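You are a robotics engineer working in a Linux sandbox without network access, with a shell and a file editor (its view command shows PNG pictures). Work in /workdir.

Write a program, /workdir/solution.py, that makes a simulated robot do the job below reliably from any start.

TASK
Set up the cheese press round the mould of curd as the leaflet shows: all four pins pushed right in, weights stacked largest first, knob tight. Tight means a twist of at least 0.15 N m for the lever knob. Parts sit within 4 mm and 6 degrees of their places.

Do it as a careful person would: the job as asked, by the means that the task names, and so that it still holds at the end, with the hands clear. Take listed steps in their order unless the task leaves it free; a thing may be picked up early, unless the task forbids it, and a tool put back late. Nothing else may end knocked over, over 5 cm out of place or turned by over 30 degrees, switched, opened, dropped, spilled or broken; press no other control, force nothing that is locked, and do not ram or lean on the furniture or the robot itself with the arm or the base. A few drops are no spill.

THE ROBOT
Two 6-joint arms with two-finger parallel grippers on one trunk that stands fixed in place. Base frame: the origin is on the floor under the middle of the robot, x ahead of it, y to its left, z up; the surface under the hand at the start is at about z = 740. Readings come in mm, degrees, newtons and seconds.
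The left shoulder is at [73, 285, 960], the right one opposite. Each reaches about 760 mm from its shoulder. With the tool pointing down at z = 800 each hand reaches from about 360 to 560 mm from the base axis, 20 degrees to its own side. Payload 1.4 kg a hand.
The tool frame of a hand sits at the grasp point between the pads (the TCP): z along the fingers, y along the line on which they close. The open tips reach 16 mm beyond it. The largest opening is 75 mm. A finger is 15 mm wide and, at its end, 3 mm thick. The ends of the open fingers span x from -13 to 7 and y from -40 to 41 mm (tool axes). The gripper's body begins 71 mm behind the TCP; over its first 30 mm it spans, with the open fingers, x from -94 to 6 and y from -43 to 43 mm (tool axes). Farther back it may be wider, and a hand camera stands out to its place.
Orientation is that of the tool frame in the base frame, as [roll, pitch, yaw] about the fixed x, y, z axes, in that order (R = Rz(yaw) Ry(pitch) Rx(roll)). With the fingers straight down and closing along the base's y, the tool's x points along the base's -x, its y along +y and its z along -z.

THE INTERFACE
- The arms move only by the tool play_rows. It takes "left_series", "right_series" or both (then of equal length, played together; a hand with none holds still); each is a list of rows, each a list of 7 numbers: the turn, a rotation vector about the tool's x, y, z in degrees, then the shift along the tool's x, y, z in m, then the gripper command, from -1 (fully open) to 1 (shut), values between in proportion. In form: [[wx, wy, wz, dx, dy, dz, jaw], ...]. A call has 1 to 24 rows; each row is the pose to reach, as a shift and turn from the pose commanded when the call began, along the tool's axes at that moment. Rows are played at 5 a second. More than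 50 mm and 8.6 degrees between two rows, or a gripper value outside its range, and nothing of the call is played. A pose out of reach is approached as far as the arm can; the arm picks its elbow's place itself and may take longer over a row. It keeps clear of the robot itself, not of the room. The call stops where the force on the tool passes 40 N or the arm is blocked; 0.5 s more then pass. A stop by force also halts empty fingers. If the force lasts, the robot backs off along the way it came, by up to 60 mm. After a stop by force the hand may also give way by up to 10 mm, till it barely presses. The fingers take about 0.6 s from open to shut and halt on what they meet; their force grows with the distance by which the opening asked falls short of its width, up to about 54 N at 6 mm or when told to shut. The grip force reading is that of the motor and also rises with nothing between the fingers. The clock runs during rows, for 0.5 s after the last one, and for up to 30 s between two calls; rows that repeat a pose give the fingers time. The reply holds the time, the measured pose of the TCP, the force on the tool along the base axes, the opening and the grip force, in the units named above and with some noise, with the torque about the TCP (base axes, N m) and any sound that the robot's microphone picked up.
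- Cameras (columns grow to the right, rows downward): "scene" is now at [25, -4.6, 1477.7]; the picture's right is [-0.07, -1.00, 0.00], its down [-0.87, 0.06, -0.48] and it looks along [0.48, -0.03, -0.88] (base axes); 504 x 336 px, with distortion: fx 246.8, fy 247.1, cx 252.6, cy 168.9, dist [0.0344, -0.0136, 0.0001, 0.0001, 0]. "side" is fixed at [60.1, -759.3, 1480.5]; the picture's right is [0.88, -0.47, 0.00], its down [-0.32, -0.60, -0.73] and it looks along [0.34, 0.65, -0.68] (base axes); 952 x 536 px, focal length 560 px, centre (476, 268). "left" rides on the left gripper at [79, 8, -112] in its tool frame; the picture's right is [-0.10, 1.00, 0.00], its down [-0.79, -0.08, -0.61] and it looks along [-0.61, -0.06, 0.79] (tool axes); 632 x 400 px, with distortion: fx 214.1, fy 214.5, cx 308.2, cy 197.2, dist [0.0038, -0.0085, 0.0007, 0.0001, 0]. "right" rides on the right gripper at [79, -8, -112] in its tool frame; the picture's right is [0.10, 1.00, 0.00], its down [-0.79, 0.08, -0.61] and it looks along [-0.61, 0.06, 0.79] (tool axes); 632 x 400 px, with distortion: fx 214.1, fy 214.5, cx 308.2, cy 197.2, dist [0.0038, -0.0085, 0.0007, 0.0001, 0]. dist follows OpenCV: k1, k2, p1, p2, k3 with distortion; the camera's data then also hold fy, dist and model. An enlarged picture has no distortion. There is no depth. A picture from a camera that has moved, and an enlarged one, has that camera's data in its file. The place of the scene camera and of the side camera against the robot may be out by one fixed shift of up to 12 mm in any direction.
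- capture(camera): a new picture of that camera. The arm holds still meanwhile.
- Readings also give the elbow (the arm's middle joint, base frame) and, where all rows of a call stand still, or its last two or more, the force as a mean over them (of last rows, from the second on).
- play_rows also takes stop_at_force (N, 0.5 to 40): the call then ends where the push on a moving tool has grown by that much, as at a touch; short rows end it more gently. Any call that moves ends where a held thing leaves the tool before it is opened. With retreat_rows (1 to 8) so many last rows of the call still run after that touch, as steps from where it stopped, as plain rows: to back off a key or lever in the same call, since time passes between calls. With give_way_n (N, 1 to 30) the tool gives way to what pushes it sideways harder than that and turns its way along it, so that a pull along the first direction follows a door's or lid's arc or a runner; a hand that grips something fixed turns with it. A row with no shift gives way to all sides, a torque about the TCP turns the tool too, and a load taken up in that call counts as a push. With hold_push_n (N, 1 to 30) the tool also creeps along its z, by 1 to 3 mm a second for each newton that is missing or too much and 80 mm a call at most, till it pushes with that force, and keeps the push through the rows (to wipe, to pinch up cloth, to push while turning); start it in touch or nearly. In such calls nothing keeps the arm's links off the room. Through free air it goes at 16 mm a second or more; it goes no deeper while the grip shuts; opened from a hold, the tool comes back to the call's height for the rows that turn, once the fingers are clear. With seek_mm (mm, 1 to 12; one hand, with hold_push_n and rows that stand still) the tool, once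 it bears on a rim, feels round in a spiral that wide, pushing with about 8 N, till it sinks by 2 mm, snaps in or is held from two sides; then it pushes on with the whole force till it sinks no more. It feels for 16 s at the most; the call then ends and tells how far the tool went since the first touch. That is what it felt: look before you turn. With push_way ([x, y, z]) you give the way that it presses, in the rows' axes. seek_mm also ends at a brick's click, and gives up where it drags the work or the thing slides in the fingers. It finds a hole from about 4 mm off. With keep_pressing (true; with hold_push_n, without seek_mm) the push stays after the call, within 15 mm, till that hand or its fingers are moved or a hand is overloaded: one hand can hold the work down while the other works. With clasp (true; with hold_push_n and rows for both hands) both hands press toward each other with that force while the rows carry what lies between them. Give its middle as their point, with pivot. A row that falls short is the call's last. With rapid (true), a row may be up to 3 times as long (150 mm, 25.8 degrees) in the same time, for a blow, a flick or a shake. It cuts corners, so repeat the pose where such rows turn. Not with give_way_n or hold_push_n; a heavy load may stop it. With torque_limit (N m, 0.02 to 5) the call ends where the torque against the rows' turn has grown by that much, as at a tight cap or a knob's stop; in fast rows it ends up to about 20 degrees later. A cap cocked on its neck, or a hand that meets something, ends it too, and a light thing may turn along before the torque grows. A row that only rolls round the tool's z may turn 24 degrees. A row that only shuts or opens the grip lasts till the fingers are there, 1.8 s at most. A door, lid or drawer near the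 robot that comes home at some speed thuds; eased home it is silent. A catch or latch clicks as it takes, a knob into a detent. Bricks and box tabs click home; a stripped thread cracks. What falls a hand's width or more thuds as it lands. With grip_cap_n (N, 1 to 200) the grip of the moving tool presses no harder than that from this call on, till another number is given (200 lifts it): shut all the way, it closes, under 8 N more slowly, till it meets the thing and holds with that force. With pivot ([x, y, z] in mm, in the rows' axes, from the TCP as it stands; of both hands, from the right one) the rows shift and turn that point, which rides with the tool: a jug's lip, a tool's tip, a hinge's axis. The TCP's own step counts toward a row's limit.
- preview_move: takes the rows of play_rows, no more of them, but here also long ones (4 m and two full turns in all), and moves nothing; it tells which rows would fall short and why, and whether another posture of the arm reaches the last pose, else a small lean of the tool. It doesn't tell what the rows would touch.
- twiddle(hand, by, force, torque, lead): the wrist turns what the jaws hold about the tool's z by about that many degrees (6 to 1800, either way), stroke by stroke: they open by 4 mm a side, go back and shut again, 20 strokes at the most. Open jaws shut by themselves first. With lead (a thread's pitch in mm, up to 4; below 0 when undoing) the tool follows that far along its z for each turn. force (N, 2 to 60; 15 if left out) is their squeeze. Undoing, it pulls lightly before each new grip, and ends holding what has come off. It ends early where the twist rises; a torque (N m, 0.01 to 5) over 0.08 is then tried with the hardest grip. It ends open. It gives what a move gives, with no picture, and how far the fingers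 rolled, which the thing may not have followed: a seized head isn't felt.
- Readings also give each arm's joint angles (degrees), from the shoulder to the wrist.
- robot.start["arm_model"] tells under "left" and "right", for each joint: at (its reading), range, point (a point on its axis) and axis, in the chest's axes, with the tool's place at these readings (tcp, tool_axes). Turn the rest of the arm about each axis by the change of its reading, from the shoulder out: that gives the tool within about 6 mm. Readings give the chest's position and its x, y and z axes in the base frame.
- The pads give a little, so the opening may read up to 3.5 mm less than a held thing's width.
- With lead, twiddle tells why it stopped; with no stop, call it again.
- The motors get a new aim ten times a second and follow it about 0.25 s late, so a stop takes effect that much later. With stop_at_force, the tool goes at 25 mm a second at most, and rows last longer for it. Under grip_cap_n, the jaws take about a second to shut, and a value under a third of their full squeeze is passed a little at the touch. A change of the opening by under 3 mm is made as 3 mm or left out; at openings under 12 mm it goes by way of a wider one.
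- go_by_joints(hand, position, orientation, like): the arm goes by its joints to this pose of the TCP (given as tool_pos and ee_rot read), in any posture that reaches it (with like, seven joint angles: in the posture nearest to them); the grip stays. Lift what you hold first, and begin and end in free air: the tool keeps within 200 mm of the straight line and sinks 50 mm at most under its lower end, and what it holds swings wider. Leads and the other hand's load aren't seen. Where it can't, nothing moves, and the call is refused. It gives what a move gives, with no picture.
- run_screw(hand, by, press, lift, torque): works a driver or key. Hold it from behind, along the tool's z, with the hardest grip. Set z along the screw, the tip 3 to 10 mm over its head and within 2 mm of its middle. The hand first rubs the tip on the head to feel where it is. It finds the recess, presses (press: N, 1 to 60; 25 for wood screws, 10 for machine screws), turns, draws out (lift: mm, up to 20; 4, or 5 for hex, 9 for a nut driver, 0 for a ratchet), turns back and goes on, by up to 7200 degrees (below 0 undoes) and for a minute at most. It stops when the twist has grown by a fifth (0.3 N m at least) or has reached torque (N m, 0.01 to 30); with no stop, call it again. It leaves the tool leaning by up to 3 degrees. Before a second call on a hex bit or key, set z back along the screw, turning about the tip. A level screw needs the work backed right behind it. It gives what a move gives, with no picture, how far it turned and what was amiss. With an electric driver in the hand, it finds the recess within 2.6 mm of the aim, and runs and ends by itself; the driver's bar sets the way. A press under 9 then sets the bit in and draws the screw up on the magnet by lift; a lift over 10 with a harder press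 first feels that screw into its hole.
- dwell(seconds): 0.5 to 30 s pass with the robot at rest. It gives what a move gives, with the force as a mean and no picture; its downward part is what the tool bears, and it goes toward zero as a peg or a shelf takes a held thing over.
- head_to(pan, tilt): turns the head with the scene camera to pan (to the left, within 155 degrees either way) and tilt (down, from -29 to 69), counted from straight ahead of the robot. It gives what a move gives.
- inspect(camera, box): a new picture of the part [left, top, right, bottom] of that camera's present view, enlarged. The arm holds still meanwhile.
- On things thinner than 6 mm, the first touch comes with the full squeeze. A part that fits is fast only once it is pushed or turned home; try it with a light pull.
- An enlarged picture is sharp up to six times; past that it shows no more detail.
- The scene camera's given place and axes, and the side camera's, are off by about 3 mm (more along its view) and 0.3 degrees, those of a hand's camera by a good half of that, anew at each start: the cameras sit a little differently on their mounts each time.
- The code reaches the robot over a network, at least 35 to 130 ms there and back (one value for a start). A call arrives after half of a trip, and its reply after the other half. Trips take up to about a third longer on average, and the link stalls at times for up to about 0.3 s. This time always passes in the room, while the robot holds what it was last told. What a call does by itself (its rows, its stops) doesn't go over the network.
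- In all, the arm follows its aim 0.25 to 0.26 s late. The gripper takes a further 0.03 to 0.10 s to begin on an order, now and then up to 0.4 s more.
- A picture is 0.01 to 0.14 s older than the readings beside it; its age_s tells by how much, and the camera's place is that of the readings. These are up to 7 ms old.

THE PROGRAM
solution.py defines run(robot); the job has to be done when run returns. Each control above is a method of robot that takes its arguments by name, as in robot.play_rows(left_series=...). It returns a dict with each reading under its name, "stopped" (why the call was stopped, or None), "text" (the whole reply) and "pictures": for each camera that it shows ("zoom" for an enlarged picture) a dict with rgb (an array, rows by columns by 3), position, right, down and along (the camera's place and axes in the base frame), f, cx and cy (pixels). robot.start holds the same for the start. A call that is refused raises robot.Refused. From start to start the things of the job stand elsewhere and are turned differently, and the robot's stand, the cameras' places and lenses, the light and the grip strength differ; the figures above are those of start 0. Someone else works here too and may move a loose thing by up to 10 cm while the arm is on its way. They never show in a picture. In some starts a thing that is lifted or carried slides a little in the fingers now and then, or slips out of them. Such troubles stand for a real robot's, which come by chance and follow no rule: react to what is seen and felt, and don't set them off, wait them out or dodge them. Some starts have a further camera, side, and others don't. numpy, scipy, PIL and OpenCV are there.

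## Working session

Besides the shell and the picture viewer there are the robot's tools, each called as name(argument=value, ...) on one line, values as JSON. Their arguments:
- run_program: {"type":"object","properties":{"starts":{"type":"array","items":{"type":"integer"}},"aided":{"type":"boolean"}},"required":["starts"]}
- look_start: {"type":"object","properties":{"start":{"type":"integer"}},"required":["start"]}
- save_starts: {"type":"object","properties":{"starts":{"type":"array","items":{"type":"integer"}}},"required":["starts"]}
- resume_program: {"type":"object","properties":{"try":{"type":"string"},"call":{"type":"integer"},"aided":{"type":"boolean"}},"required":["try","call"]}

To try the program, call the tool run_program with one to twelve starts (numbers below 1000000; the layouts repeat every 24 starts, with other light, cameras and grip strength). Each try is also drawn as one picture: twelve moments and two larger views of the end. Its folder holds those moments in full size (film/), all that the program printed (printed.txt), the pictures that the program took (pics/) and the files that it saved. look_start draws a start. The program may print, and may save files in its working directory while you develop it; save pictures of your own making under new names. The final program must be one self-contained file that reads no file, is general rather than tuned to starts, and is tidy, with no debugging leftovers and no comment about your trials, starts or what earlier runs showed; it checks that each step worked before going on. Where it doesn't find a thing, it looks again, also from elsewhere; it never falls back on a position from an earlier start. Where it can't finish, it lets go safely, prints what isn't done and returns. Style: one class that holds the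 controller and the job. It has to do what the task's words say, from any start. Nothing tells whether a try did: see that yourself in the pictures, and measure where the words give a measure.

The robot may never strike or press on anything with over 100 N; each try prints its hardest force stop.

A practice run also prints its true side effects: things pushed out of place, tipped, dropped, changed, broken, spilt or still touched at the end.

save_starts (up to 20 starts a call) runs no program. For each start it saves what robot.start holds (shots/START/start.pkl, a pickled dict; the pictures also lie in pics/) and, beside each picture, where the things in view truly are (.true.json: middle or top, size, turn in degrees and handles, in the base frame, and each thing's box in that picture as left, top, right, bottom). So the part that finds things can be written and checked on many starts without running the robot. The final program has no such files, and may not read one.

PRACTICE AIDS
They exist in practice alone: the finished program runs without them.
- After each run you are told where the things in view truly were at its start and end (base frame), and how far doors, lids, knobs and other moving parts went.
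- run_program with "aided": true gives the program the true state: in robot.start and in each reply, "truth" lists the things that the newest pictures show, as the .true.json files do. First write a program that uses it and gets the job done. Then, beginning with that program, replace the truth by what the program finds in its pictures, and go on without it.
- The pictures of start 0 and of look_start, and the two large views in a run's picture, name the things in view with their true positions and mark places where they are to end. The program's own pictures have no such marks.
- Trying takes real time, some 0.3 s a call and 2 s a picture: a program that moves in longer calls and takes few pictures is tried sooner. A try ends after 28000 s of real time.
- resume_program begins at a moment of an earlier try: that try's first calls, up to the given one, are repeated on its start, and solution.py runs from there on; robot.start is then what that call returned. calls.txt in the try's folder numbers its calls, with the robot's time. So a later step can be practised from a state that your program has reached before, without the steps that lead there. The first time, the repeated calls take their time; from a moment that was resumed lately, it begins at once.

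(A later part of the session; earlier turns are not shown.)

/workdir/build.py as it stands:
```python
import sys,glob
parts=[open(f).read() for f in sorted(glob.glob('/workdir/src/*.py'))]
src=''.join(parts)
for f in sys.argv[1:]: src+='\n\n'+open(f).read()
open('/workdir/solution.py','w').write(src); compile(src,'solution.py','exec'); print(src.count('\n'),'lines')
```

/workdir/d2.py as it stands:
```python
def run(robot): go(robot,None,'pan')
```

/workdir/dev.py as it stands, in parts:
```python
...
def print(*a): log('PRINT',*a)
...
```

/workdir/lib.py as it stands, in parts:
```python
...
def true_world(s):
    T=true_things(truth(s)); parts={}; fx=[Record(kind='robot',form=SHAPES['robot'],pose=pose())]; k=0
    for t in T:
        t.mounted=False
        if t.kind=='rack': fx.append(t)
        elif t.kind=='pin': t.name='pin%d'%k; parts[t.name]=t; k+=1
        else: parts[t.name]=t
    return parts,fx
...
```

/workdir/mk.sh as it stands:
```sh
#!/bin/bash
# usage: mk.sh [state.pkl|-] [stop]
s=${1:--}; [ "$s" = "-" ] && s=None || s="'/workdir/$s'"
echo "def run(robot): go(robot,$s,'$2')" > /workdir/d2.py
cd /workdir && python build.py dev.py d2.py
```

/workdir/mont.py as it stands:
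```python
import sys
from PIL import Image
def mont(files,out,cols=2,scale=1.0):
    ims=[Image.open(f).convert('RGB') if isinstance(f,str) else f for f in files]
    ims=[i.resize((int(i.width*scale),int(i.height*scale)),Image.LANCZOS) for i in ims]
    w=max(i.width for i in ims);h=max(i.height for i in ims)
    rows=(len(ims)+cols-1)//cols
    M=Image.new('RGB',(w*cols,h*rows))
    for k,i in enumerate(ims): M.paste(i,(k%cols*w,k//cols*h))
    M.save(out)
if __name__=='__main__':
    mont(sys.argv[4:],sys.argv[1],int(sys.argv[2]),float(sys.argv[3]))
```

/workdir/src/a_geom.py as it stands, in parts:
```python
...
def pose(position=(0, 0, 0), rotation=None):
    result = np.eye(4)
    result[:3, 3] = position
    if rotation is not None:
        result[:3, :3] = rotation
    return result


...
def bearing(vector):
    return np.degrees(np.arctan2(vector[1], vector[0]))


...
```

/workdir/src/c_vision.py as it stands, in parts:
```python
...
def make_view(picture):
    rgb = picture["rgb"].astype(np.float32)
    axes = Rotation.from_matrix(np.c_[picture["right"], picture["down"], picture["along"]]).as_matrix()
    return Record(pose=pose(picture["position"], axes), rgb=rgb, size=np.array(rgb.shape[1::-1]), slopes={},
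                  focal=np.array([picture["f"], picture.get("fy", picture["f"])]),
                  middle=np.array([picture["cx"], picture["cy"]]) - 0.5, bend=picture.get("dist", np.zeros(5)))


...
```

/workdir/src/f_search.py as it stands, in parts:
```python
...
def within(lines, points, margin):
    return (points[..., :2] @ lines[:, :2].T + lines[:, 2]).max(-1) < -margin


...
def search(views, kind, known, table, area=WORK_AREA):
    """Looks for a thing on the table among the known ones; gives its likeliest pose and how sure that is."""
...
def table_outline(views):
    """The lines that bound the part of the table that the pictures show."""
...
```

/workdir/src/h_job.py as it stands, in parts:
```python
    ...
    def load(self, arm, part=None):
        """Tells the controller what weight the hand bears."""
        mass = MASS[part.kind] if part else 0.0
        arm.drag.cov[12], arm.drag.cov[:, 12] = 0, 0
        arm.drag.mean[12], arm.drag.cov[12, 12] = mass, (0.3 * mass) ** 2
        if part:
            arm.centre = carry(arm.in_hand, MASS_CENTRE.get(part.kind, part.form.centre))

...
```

```bash
cd /workdir && export OMP_NUM_THREADS=1; cat > t23.py <<'EOF'
from lib import *
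out={}
for s in range(24):
    d=pickle.load(open(f'shots/{s}/start.pkl','rb')); v=make_view(d['pictures']['scene']); p,fx=true_world(s)
    tb=table_outline([v]); b=search([v],'leaflet',list(p.values())+fx,tb)
    xs=np.arange(150,400); near=xs[within(tb,np.c_[xs,0*xs+p['frame'].pose[1,3],0*xs],0).argmax()]
    print(s,'%.2f'%b.score,(b.pose[:2,3]-p['frame'].pose[:2,3]).round(),round(bearing(b.pose[:,0])),near,end=' | '); out[s]=b.pose
pickle.dump(out,open('leaf.pkl','wb'))
EOF
python t23.py
```

```text
0 0.47 [ 166. -332.] 30 193 | 1 0.55 [ 208. -213.] 10 201 | 2 0.87 [ 149. -106.] 2 234 | 3 0.74 [157.   7.] -3 235 | 4 0.56 [ 179. -209.] 14 242 | 5 0.54 [110. 299.] -3 233 | 6 0.54 [101. 313.] -14 239 | 7 0.54 [-131.  431.] -30 194 | 8 0.80 [178. -59.] -12 242 | 9 0.60 [ 168. -251.] 3 189 | 10 0.62 [210. -42.] -2 194 | 11 0.50 [-263. -271.] -1 191 | 12 0.61 [ 184. -308.] 8 192 | 13 0.80 [144. -69.] -3 236 | 14 0.54 [ 75. 432.] -17 242 | 15 0.46 [-245. -389.] 15 293 | 16 0.80 [154.  64.] 3 290 | 17 0.85 [175. -15.] 3 239 | 18 0.50 [-285.  316.] 3 290 | 19 0.50 [  87. -475.] 3 239 | 20 0.47 [-201.  391.] -18 245 | 21 0.60 [ 147. -294.] 32 245 | 22 0.46 [-249.  339.] -19 233 | 23 0.75 [200.   9.] -1 195 | 
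```

```bash
cd /workdir && ./mk.sh runs/025_start0/S0113_pin0.pkl plunger
```

```text
1769 lines
```

resume_program(try="025_start0", call=113, aided=true)

```text
start 0: the program ran to its end; ended at 681 s after 193 calls; force stops 0; side effects: cheese pin is still touched; picture: runs/027_start0/film.png
truly, at the start (base frame, mm): press frame middle [471.0, -17.0, 850.0], turned -89.0 degrees; whey pan middle [515.0, 291.0, 750.0], turned -121.0 degrees; cheese mould middle [308.0, 165.0, 775.0], turned 63.0 degrees; follower disc middle [348.0, 341.0, 761.0], turned 83.0 degrees; guide bar middle [337.0, -82.0, 749.0], turned -93.0 degrees; plunger rod middle [274.0, 372.0, 777.0], turned -44.0 degrees; press lever middle [236.0, -82.0, 781.0], turned -100.0 degrees; steel pin middle [281.0, -327.0, 749.0], turned -88.0 degrees; steel pin middle [283.0, -369.0, 749.0], turned -88.0 degrees; steel pin middle [285.0, -410.0, 749.0], turned -88.0 degrees; steel pin middle [286.0, -452.0, 749.0], turned -88.0 degrees; black weight middle [399.0, -308.0, 746.0], turned -76.0 degrees; red weight middle [552.0, -390.0, 746.0], turned -73.0 degrees; green weight middle [561.0, -304.0, 746.0], turned -122.0 degrees; yellow weight middle [394.0, -385.0, 746.0], turned -98.0 degrees; lever knob middle [381.0, -446.0, 754.0], turned -92.0 degrees
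truly, at the end (base frame, mm): press frame middle [471.0, -17.0, 850.0], turned -89.0 degrees; whey pan middle [471.0, 13.0, 780.0], turned -151.0 degrees; cheese mould middle [470.0, 13.0, 809.0], turned 49.0 degrees; follower disc middle [471.0, 13.0, 835.0], turned 144.0 degrees; guide bar middle [472.0, 13.0, 884.0], turned -89.0 degrees; plunger rod middle [274.0, 372.0, 777.0], turned -44.0 degrees; press lever middle [236.0, -82.0, 781.0], turned -100.0 degrees; steel pin middle [282.0, -324.0, 749.0], turned -88.0 degrees; steel pin middle [283.0, -367.0, 749.0], turned -88.0 degrees; steel pin middle [421.0, -74.0, 900.0], turned -88.0 degrees; steel pin middle [465.0, 98.0, 897.0], turned -89.0 degrees; black weight middle [399.0, -308.0, 746.0], turned -76.0 degrees; red weight middle [552.0, -390.0, 746.0], turned -73.0 degrees; green weight middle [561.0, -304.0, 746.0], turned -122.0 degrees; yellow weight middle [394.0, -385.0, 746.0], turned -98.0 degrees; lever knob middle [381.0, -446.0, 754.0], turned -92.0 degrees
```

```bash
cd /workdir; cat runs/027_start0/log.txt | cut -c1-230
```

```text
[0 0] wall 20:48:48 cpus 2 /workdir/runs/027_start0
[113 137] ==== state pin0 t 234.5
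[115 148] travel left [ 60. 560. 980.] miss [ 0.3 -0.7 -4.6] m 0.00
[116 153] travel right [ 242. -454.  814.] miss [2.5 1.2 0.2] m 0.00
[117 155] look r hand [-1.  -2.8  7.1] [ 1.1 -1.   0.4] focus [-0.4 -1.4  0. ] [ 0.  0. -0.] fram:476/0.45 bar:112/0.81 pan:93/0.06 moul:76/0.50 pin0:59/0.62 pin2:65/0.38 pin3:74/0.07 full:128/0.64
[120 164] look r hand [-0.7  2.7  0.1] [ 0.5  0.  -0.1] focus [ 0.2 -0.2  0. ] [ 0.   0.  -0.2] fram:447/0.05 bar:107/0.04 pan:77/0.05 moul:65/0.04 pin0:57/0.62 pin2:68/0.31 pin3:77/0.05 full:121/0.63
[123 173] gripped pin0 right opening 14.5 width 16 cost 2.5 tilt 34 q [-47.  14. 142.   2.  26. -45.]
[125 179] look r hand [3.  0.7 0.7] [ 0.4 -0.6  0.5] held [0.3 0.6 0.3] [0.4 0.3 0.5] fram:471/0.46 bar:111/0.83 pan:93/0.04 moul:68/0.06 pin0:51/0.57 pin1:64/0.51 pin2:68/0.47 pin3:76/0.10 full:151/0.77
[127 194] travel right [348.  95. 908.] miss [-1.   1.5 -3.9] m 0.04
[128 196] look r hand [ 2.7 -1.5 -1.3] [-0.3 -0.3  0. ] held [-0.1  0.3 -0.2] [ 0.  -0.3  0. ] focus [ 0.6 -0.4  0. ] [ 0.   0.  -0.5] fram:622/0.75 bar:203/0.51 pan:165/0.49 moul:145/0.38 foll:67/0.52 pin0:49/0.64
[131 205] look r hand [ 0.4 -1.   0.9] [0.1 0.1 0.2] held [ 0.8  0.1 -0.2] [0.1 0.2 0.1] fram:706/0.73 bar:376/0.57 pan:178/0.53 moul:237/0.44 foll:151/0.64 pin0:172/0.48
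[133 214]    gate short 49.6 lat [-0.4 -0. ] F [-7.2 -8.1 -2.7] rot [0. 0. 0.]
[134 218]    plunged depth 46.5 short 40.5 lat [-0.8 -1.3] F [-7.8 -9.4 -2.3] rot [-0.   0.1  0. ]
[137 231]  fed short -0.1 lat [-1.3 -3.2] F [ -8.9 -11.   -3.8] rot [-0.3  0.5  0.3]
[141 241] look r hand [0.3 0.2 0.8] [-0.1 -0.3  0.1] focus [-0.  -0.2 -2.6] [ 0.  -0.7  0.1] TRUE [([471.0, -17.0, 850.0], 0), ([282.0, -325.0, 749.0], 90), ([283.0, -367.0, 749.0], 90), ([285.0, -409.0, 749.0], 90), ([464.0, 98.0
[141 241] ==== state pin1 t 292.3
[142 247] travel right [ 247. -412.  814.] miss [-0.5 -0.1 -1.9] m 0.00
[143 250] look r hand [0.  1.  0.5] [ 0.7 -0.6 -0.1] focus [-0.6 -0.6  0. ] [0.  0.  0.1] fram:283/0.74 leve:205/0.68 bar:67/0.56 pan:98/0.40 moul:100/0.65 foll:66/0.28 pin1:63/0.65 pin3:65/0.55 full:148/0.88
[145 255] look r hand [ 0.   0.5 -1.2] [ 0.3 -0.1  0. ] focus [-0.7 -0.6  0. ] [ 0.   0.  -0.2] fram:212/0.72 leve:140/0.79 pan:98/0.40 pin1:72/0.59 pin3:69/0.54 full:130/0.88
[147 260] gripped pin1 right opening 14.5 width 16 cost 3.5 tilt 0 q [-23.  24. 120.  40.   0. -27.]
[149 266] look r hand [1.9 0.6 1. ] [ 0.2 -0.6  0. ] held [-0.9  0.2 -0.1] [0.  0.1 0.5] fram:278/0.76 leve:200/0.71 pan:99/0.51 moul:99/0.66 foll:69/0.23 pin1:68/0.51 pin3:63/0.50 full:156/0.88
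[150 271] travel right [ 241. -600.  788.] miss [ 2.3  0.8 -1.5] m 0.04
[151 272] look r hand [ 2.8 -0.5 -0.2] [ 0.4 -1.1 -0.1] held [-0.6  0.2  0. ] [0.  0.2 0.5] fram:84/0.86 blac:77/0.79 pin1:67/0.60 pin2:80/0.46 pin3:83/0.50 full:161/0.85
[157 289] travel right [ 235. -600.  814.] miss [ 2.   0.1 -1. ] m 0.00
[158 291] look r hand [ 1.3  1.1 -0. ] [ 0.6 -0.6 -0.1] focus [ 1.8 -1.3  0. ] [-0.   0.   1.1] fram:258/0.73 blac:61/0.73 pin1:58/0.52 pin2:80/0.40 pin3:81/0.51 full:145/0.85
[160 295] look r hand [ 0.2  0.8 -0.6] [0.1 0.  0.1] focus [1.1 0.4 0. ] [0.  0.  0.3] fram:236/0.70 blac:61/0.65 pin1:55/0.55 pin2:83/0.36 pin3:65/0.46 full:147/0.81
[162 300] gripped pin1 right opening 14.3 width 16 cost 1.3 tilt 30 q [-62.  31. 109.  29.  26. -62.]
[164 306] look r hand [1.6 0.6 0.6] [ 0.2 -0.3  0. ] held [-0.   0.6 -0.1] [ 0.1 -0.   0.1] fram:263/0.69 pin1:49/0.70 pin2:80/0.39 pin3:76/0.44 full:145/0.85
[166 316] travel right [353. -73. 908.] miss [-0.3  0.1  1.3] m 0.04
[167 318] look r hand [ 0.5 -1.7 -2. ] [-0.5 -0.1 -0.1] held [-0.1  0.  -0.2] [-0.1 -0.5 -0.1] focus [-0.2 -3.4  0. ] [0. 0. 0.] fram:575/0.75 bar:158/0.63 pan:149/0.47 moul:135/0.44 blac:89/0.90 pin1:49/0.67
[170 325] look r hand [ 0.3 -0.6  0.2] [ 0.1 -0.2  0. ] held [ 0.8 -0.1 -0.3] [ 0.2 -2.4  0.3] fram:686/0.74 bar:315/0.66 pan:161/0.44 moul:273/0.55 foll:165/0.53 pin1:171/0.55
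[172 334]    gate short 52.8 lat [-0.4 -2.2] F [-7.1 -4.4 -1.6] rot [-0.3  0.4  0.3]
[173 340]    plunged depth 46.5 short 52.6 lat [-1.  -9.1] F [-8.8 -3.5 -0.9] rot [-0.9  3.1  1.3]
[173 340]    stuck short 52.6 lat [-1.  -9.1] F [-8.8 -3.5 -0.9] rot [-0.9  3.1  1.3]
[174 350]    rubbed short 52.3 lat [-2.6 -3.8] F [0.1 6.  1.6] rot [-0.5  1.5  0.3]
[174 350]    stuck short 52.3 lat [-2.6 -3.8] F [0.1 6.  1.6] rot [-0.5  1.5  0.3]
[175 360]    rubbed short 51.6 lat [-0. -6.] F [-8.8 -6.1 -3.6] rot [-0.6  1.4  0.1]
[179 370] look r hand [ 0.4 -0.5 -0.5] [-0.1 -0.1  0. ] held [-0.  -0.2 -0.7] [ 0.  -0.7  0. ] fram:687/0.74 bar:309/0.67 pan:165/0.43 moul:268/0.57 foll:149/0.62 pin1:178/0.51
[181 379]    gate short 52.9 lat [-1.3 -1.4] F [-6.1 -3.8 -1.6] rot [-0.2  0.5  0.2]
[182 384]    plunged depth 46.5 short 52.5 lat [-1.3 -9.4] F [-9.8 -3.4 -1.8] rot [-0.9  3.3  1.2]
[182 384]    stuck short 52.5 lat [-1.3 -9.4] F [-9.8 -3.4 -1.8] rot [-0.9  3.3  1.2]
[183 394]    rubbed short 51.5 lat [-2.3 -6.9] F [-2.5 -1.   3.9] rot [-0.3  1.6  0.6]
[183 394]    stuck short 51.5 lat [-2.3 -6.9] F [-2.5 -1.   3.9] rot [-0.3  1.6  0.6]
[184 404]    rubbed short 52.4 lat [-0.8 -2.8] F [-4.8 -0.7 -5.6] rot [-0.8  1.7  0.2]
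[188 414] look r hand [-0.1 -0.8 -0.4] [-0.1 -0.   0. ] held [ 0.2  0.1 -0.1] [0.1 0.5 0.2] fram:679/0.73 bar:303/0.66 pan:167/0.46 moul:254/0.57 foll:145/0.66 pin1:175/0.54
[190 424]    gate short 53.6 lat [-0.7 -3.2] F [-7.1 -3.9 -2.6] rot [-0.2  0.9  0.2]
[191 429]    plunged depth 46.5 short 53.2 lat [ -0.7 -10.7] F [-9.3 -3.5 -1. ] rot [-0.8  3.7  1.1]
[191 429]    stuck short 53.2 lat [ -0.7 -10.7] F [-9.3 -3.5 -1. ] rot [-0.8  3.7  1.1]
[192 439]    rubbed short 52.7 lat [-0.7 -7.9] F [-9.3 -6.6 -2.5] rot [-0.4  1.4  0.2]
[192 439]    stuck short 52.7 lat [-0.7 -7.9] F [-9.3 -6.6 -2.5] rot [-0.4  1.4  0.2]
[193 450]    rubbed short 53.0 lat [-3.5 -4.4] F [1.9 5.1 0.4] rot [-0.7  1.7  0.3]
[197 460] look r hand [-0.5 -0.6 -0.3] [-0.1 -0.  -0. ] held [ 0.1  0.2 -0.4] [-0.1  0.5 -0.1] fram:668/0.75 bar:289/0.67 pan:161/0.46 moul:299/0.60 foll:159/0.58 pin1:174/0.47
[199 469]    gate short 46.5 lat [0.9 2.1] F [-6.5 -4.4 -3. ] rot [ 0.2 -0.3 -0.2]
[200 472]    plunged depth 46.5 short 40.2 lat [0.4 1.4] F [-6.6 -4.1 -2.6] rot [ 0.1 -0.3 -0.3]
[203 483]    stuck short 3.6 lat [-0.  -1.2] F [-12.2  -5.2  -0.6] rot [-0.5  1.1  0.3]
[204 493]    rubbed short 1.8 lat [-0.4  0.1] F [-9.3 -7.1 -1. ] rot [-0.1 -0.  -0.2]
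[205 496]    stuck short 3.1 lat [-0.1 -0.9] F [-10.   -4.4  -1.9] rot [-0.4  0.9  0. ]
[206 506]    rubbed short 2.1 lat [-0.9 -2. ] F [-6.3 -1.  -7.6] rot [-0.4  0.3 -0.3]
[207 510]    stuck short 3.2 lat [-0.  -0.9] F [-11.7  -4.9  -2.2] rot [-0.4  1.   0.1]
[208 520]    rubbed short 1.9 lat [-0.9 -1.9] F [1.1 7.1 1. ] rot [-0.4  0.3  0. ]
[209 523]  fed short 3.1 lat [ 0.  -0.7] F [-10.4  -5.4  -1.5] rot [-0.5  1.   0.3]
[213 536] look r hand [ 0.7 -1.1 -0.6] [-0.1 -0.2  0. ] held [ 0.3  0.6 -0.4] [ 0.  -0.4  0. ] fram:654/0.76 bar:297/0.66 pan:166/0.45 moul:269/0.53 foll:154/0.55 pin1:187/0.47
[215 545]    gate short 49.0 lat [-1.1  1. ] F [-5.3 -4.4 -1.3] rot [ 0.3 -0.3 -0.2]
[216 549]    plunged depth 46.5 short 41.9 lat [-0.2  0.6] F [-7.1 -3.9 -0.8] rot [0.3 0.  0.2]
[219 560]    stuck short 3.4 lat [ 0.2 -0.7] F [-10.7  -4.1  -1.1] rot [-0.3  0.8  0.3]
[220 570]    rubbed short 2.3 lat [-0.3  0.2] F [-9.2 -5.8 -0.7] rot [-0.1  0.  -0.1]
[221 573]    stuck short 3.5 lat [ 0.6 -0.7] F [-12.7  -5.5  -0.9] rot [-0.1  0.8  0.4]
[222 583]    rubbed short 2.4 lat [-0.5 -2. ] F [-4.8 -0.2 -7.3] rot [-0.5  0.2 -0.2]
[223 585]    stuck short 3.6 lat [ 0.6 -0.7] F [-11.4  -4.9  -1.6] rot [-0.4  0.9  0.4]
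[224 594]    rubbed short 2.4 lat [-0.3 -1.5] F [2.5 6.4 1. ] rot [-0.   0.2  0.4]
[225 597]  fed short 3.4 lat [ 0.  -0.5] F [-10.9  -4.2  -1.6] rot [-0.3  0.9  0.5]
[229 607] look r hand [-0.2 -0.6 -0.4] [-0.2 -0.1 -0.1] held [ 0.6 -0.7  0. ] [-0.1  0.2 -0.2] fram:682/0.75 bar:304/0.66 pan:163/0.44 moul:280/0.59 foll:157/0.59 pin1:178/0.51
[231 615]    gate short 46.3 lat [0.8 0.2] F [-5.8 -3.7 -2.6] rot [ 0.1 -0.8 -0. ]
[232 618]    plunged depth 46.5 short 40.3 lat [-0.   0.2] F [-5.5 -3.2 -1.8] rot [ 0.1 -0.8 -0. ]
[235 628]    stuck short 3.9 lat [ 0.1 -1.4] F [-12.6  -5.2  -0.5] rot [-0.6  1.1  0.1]
[236 638]    rubbed short 2.7 lat [-0.2 -0.4] F [-8.9 -6.8 -1. ] rot [-0.3  0.3 -0.2]
[237 640]    stuck short 4.5 lat [ 0.1 -1.5] F [-12.2  -7.   -0.8] rot [-0.5  1.1  0.1]
[238 649]    rubbed short 2.7 lat [-1.  -2.5] F [-4.9 -0.6 -7.5] rot [-0.9  0.3 -0.3]
[239 653]    stuck short 4.5 lat [-0.  -1.5] F [-12.4  -5.1  -0.5] rot [-0.8  1.2  0.2]
[240 662]    rubbed short 2.6 lat [-0.7 -2. ] F [0.1 7.1 0.3] rot [-0.3  0.1  0.1]
[241 665]  fed short 4.2 lat [-0.1 -1.3] F [-10.6  -4.8  -1.1] rot [-0.7  1.2  0.4]
[245 676] look r hand [-0.  -0.9 -0.6] [-0.1 -0.1 -0. ] held [-0.2  0.1 -0.6] [ 0.  -0.3  0.1] fram:654/0.77 bar:299/0.65 pan:170/0.46 moul:265/0.54 foll:147/0.63 pin1:181/0.53
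[247 682]    gate short 49.1 lat [-1.1  0.9] F [-5.4 -3.7 -1.7] rot [-0.1  0.1 -0.1]
[248 685]    plunged depth 46.5 short 40.9 lat [-0.8  0.6] F [-6.3 -3.5 -1.6] rot [-0.   0.3  0.2]
[251 695]    stuck short 4.8 lat [-0.4 -0.8] F [-11.5  -5.   -1.5] rot [-0.5  1.   0.2]
[252 705]    rubbed short 3.4 lat [-0.5  0.3] F [-8.4 -5.6 -2.3] rot [-0.3  0.2 -0. ]
[253 708]    stuck short 4.8 lat [-0.6 -0.8] F [-12.8  -5.7  -2.1] rot [-0.5  1.4  0.2]
[254 718]    rubbed short 3.9 lat [-1.2 -1.9] F [-3.5  1.7 -7.4] rot [-0.9  0.4 -0.2]
[255 721]    stuck short 4.9 lat [ 0.2 -0.9] F [-11.6  -4.2  -0.2] rot [-0.8  1.   0.4]
[256 731]    rubbed short 3.3 lat [-1.2 -1.2] F [3.9 6.4 0.6] rot [-0.1  0.1  0.1]
[257 734]  fed short 4.7 lat [-0.2 -0.8] F [-11.6  -5.4  -1.5] rot [-0.4  1.3  0.4]
[261 745] look r hand [ 0.3 -0.7 -0.3] [-0.1 -0.1 -0. ] held [ 0.6 -0.2  0.1] [ 0.1 -0.4  0.1] fram:666/0.76 bar:295/0.67 pan:165/0.47 moul:268/0.56 foll:154/0.58 pin1:184/0.51
[263 753]    gate short 46.9 lat [-0.7  0.5] F [-6.2 -4.1 -2.4] rot [ 0.1 -0.5 -0.2]
[264 756]    plunged depth 46.5 short 40.2 lat [-1.2  0.8] F [-5.9 -4.3 -1.7] rot [ 0.1 -0.4 -0.1]
[267 768]    stuck short 6.1 lat [-0.7 -1.6] F [-6.7  0.1  5.5] rot [-0.7  1.4  0.4]
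[268 777]    rubbed short 3.5 lat [-1.   0.1] F [-10.3  -7.6  -0.4] rot [-0.3 -0.2 -0.1]
[269 780]    stuck short 5.6 lat [-0.5 -1.2] F [-10.7  -4.8  -0.8] rot [-0.6  1.3  0.3]
[270 791]    rubbed short 4.0 lat [-1.3 -2.2] F [-4.5 -0.2 -5.6] rot [-0.8  0.1 -0.3]
[271 794]    stuck short 5.2 lat [-0.3 -1.1] F [-12.2  -4.6   1.3] rot [-0.7  1.   0.4]
[272 804]    rubbed short 3.9 lat [-0.5 -2. ] F [1.6 6.9 1.8] rot [-0.3  0.3  0.3]
[273 807]  fed short 5.0 lat [-0.2 -1. ] F [-11.8  -5.8   0.3] rot [-0.7  1.3  0.4]
[277 817] look r hand [-0.1 -0.5 -0.3] [-0.2 -0.1 -0.1] held [-0.1  0.  -0.3] [-0.1 -0.4 -0.2] fram:702/0.74 bar:307/0.66 pan:170/0.49 moul:272/0.56 foll:151/0.58 pin1:186/0.53
[278 821]    gate short 50.1 lat [1.  0.7] F [-6.7 -3.1 -1.6] rot [-0.1  0.  -0.1]
[279 825]    plunged depth 46.5 short 43.6 lat [0.8 0.5] F [-8.2 -4.4 -0.9] rot [-0.4  0.9  0.1]
[279 825]    stuck short 43.6 lat [0.8 0.5] F [-8.2 -4.4 -0.9] rot [-0.4  0.9  0.1]
[280 833]    rubbed short 35.0 lat [0.7 2.6] F [-5.7 -6.8 -3. ] rot [ 0.1 -2.1 -0.6]
[283 844]    stuck short 6.6 lat [ 0.7 -1.1] F [-10.9  -3.2   0.1] rot [-0.9  1.6  0.5]
[284 854]    rubbed short 4.8 lat [0.1 0.3] F [-7.9 -5.2 -0.5] rot [-0.4  0.1 -0.2]
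[285 857]    stuck short 6.5 lat [ 0.7 -1. ] F [-11.   -5.1  -0.9] rot [-0.6  1.5  0.4]
[286 865]    rubbed short 5.0 lat [-0.5 -2.1] F [-4.6 -1.4 -7.3] rot [-0.9  0.5 -0.4]
[287 867]    stuck short 6.9 lat [ 0.5 -1.3] F [-12.5  -5.3  -0.3] rot [-0.7  1.5  0.4]
[288 874]    rubbed short 4.5 lat [-1.  -1.6] F [3.4 7.2 0.5] rot [-0.3  0.1 -0.1]
[289 876]  fed short 6.3 lat [-0.5 -1.2] F [-11.7  -5.3  -1. ] rot [-0.9  1.7  0.2]
[293 885] look r hand [-0.2 -0.5 -0.4] [-0.1 -0.1 -0.1] held [-0.   0.2  0.1] [0.1 0.1 0.2] fram:660/0.75 bar:295/0.66 pan:164/0.42 moul:271/0.60 foll:150/0.60 pin1:187/0.55
[295 891]    gate short 49.8 lat [-2.1 -0. ] F [-5.4 -4.1 -3.6] rot [-0.2 -0.1 -0. ]
[296 894]    plunged depth 46.5 short 41.3 lat [-0.8 -0.1] F [-6.  -3.8 -2.2] rot [-0.1  0.3  0.3]
[299 902]    stuck short 6.3 lat [-0.4 -1.5] F [-13.6  -4.7  -1.5] rot [-0.2  1.4  0.4]
[300 910]    rubbed short 4.6 lat [-1. -0.] F [-9.7 -7.4 -0.8] rot [0.  0.3 0. ]
[301 913]    stuck short 6.4 lat [-0.2 -1.3] F [-10.6  -5.   -1.3] rot [-0.3  1.6  0.5]
[302 922]    rubbed short 4.5 lat [-1.1 -1.9] F [-6.8 -0.9 -8. ] rot [-0.3  0.2 -0.2]
[303 925]    stuck short 6.5 lat [-0.4 -1.3] F [-10.5  -3.9  -1.3] rot [-0.3  1.6  0.4]
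[304 933]    rubbed short 4.4 lat [-1.2 -1.5] F [2.6 7.3 0.6] rot [0.2 0.  0.3]
[305 936]  fed short 5.7 lat [-1.1 -1.1] F [-11.2  -3.9  -1.1] rot [-0.5  1.3  0.5]
[306 940] Traceback (most recent call last):
  File "solution.py", line 1751, in go
    job.persist(job.mount,n)
    ~~~~~~~~~~~^^^^^^^^^^^^^
  File "solution.py", line 1663, in persist
    return step(*arguments)
  File "solution.py", line 1650, in mount
    target = self.insert(plan.arm, plan.goal)
  File "solution.py", line 1634, in insert
    raise Trouble(f"the {part.kind} does not go in")
<run_path>.Trouble: the pin does not go in
```

```bash
cd /workdir && cat show.py; python show.py 027_start0 170:0:200,120,440,300 170:1 197:1 293:1
```

```text
from lib import *
def load(f):
    d=pickle.load(open(f,'rb'))
    for v in d['views']: v.rgb=v.rgb.astype(np.float32)
    for t in d['things']+d['before'][2]: t.form=SHAPES[t.kind]
    d['handthing']=Record(form=hand_shape(d['opening']),pose=d['hand'])
    return d
if __name__=='__main__':
    ims=[]
    for a in sys.argv[2:]:
        n,*c=a.split(':'); d=load('runs/%s/L%04d.pkl'%(glob.glob('runs/%03d_*'%int(sys.argv[1]))[0][5:],int(n)))
        v=d['views'][int(c[0]) if c else -1]
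        crop=list(map(int,c[1].split(','))) if len(c)>1 else None
        k=2 if crop is None else min(int(1300/(crop[2]-crop[0])),5)
        ims.append(draw(v,d['things'],[d['handthing']],k=k,crop=crop,gap=3))
    mont(ims,'v/a.png',1 if len(ims)<3 else 2,1 if len(ims)<3 else .7)Traceback (most recent call last):
  File "/workdir/show.py", line 11, in <module>
    n,*c=a.split(':'); d=load('runs/%s/L%04d.pkl'%(glob.glob('runs/%03d_*'%int(sys.argv[1]))[0][5:],int(n)))
                                                                           ~~~^^^^^^^^^^^^^
ValueError: invalid literal for int() with base 10: '027_start0'
```

View /workdir/v/a.png

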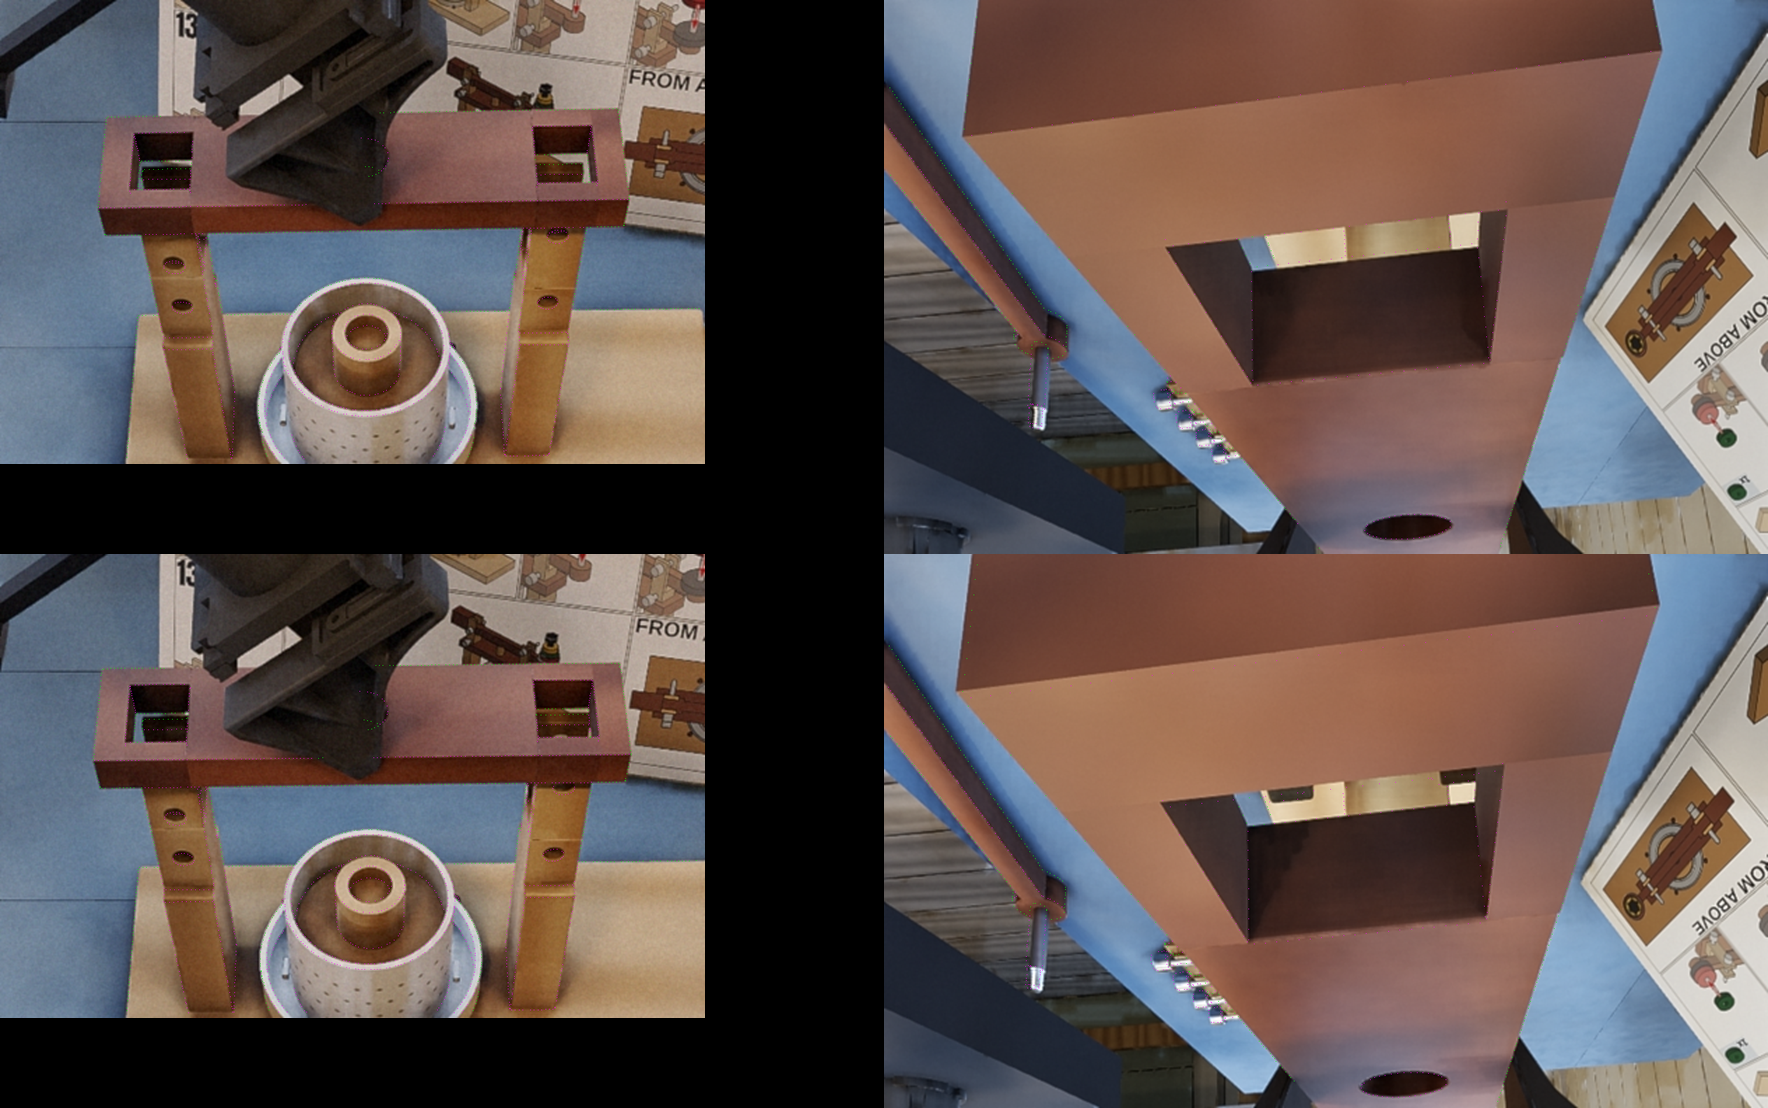

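```bash
cd /workdir && python show.py 27 170:0 170:1 197:1 293:1
```

```text
(no output)
```

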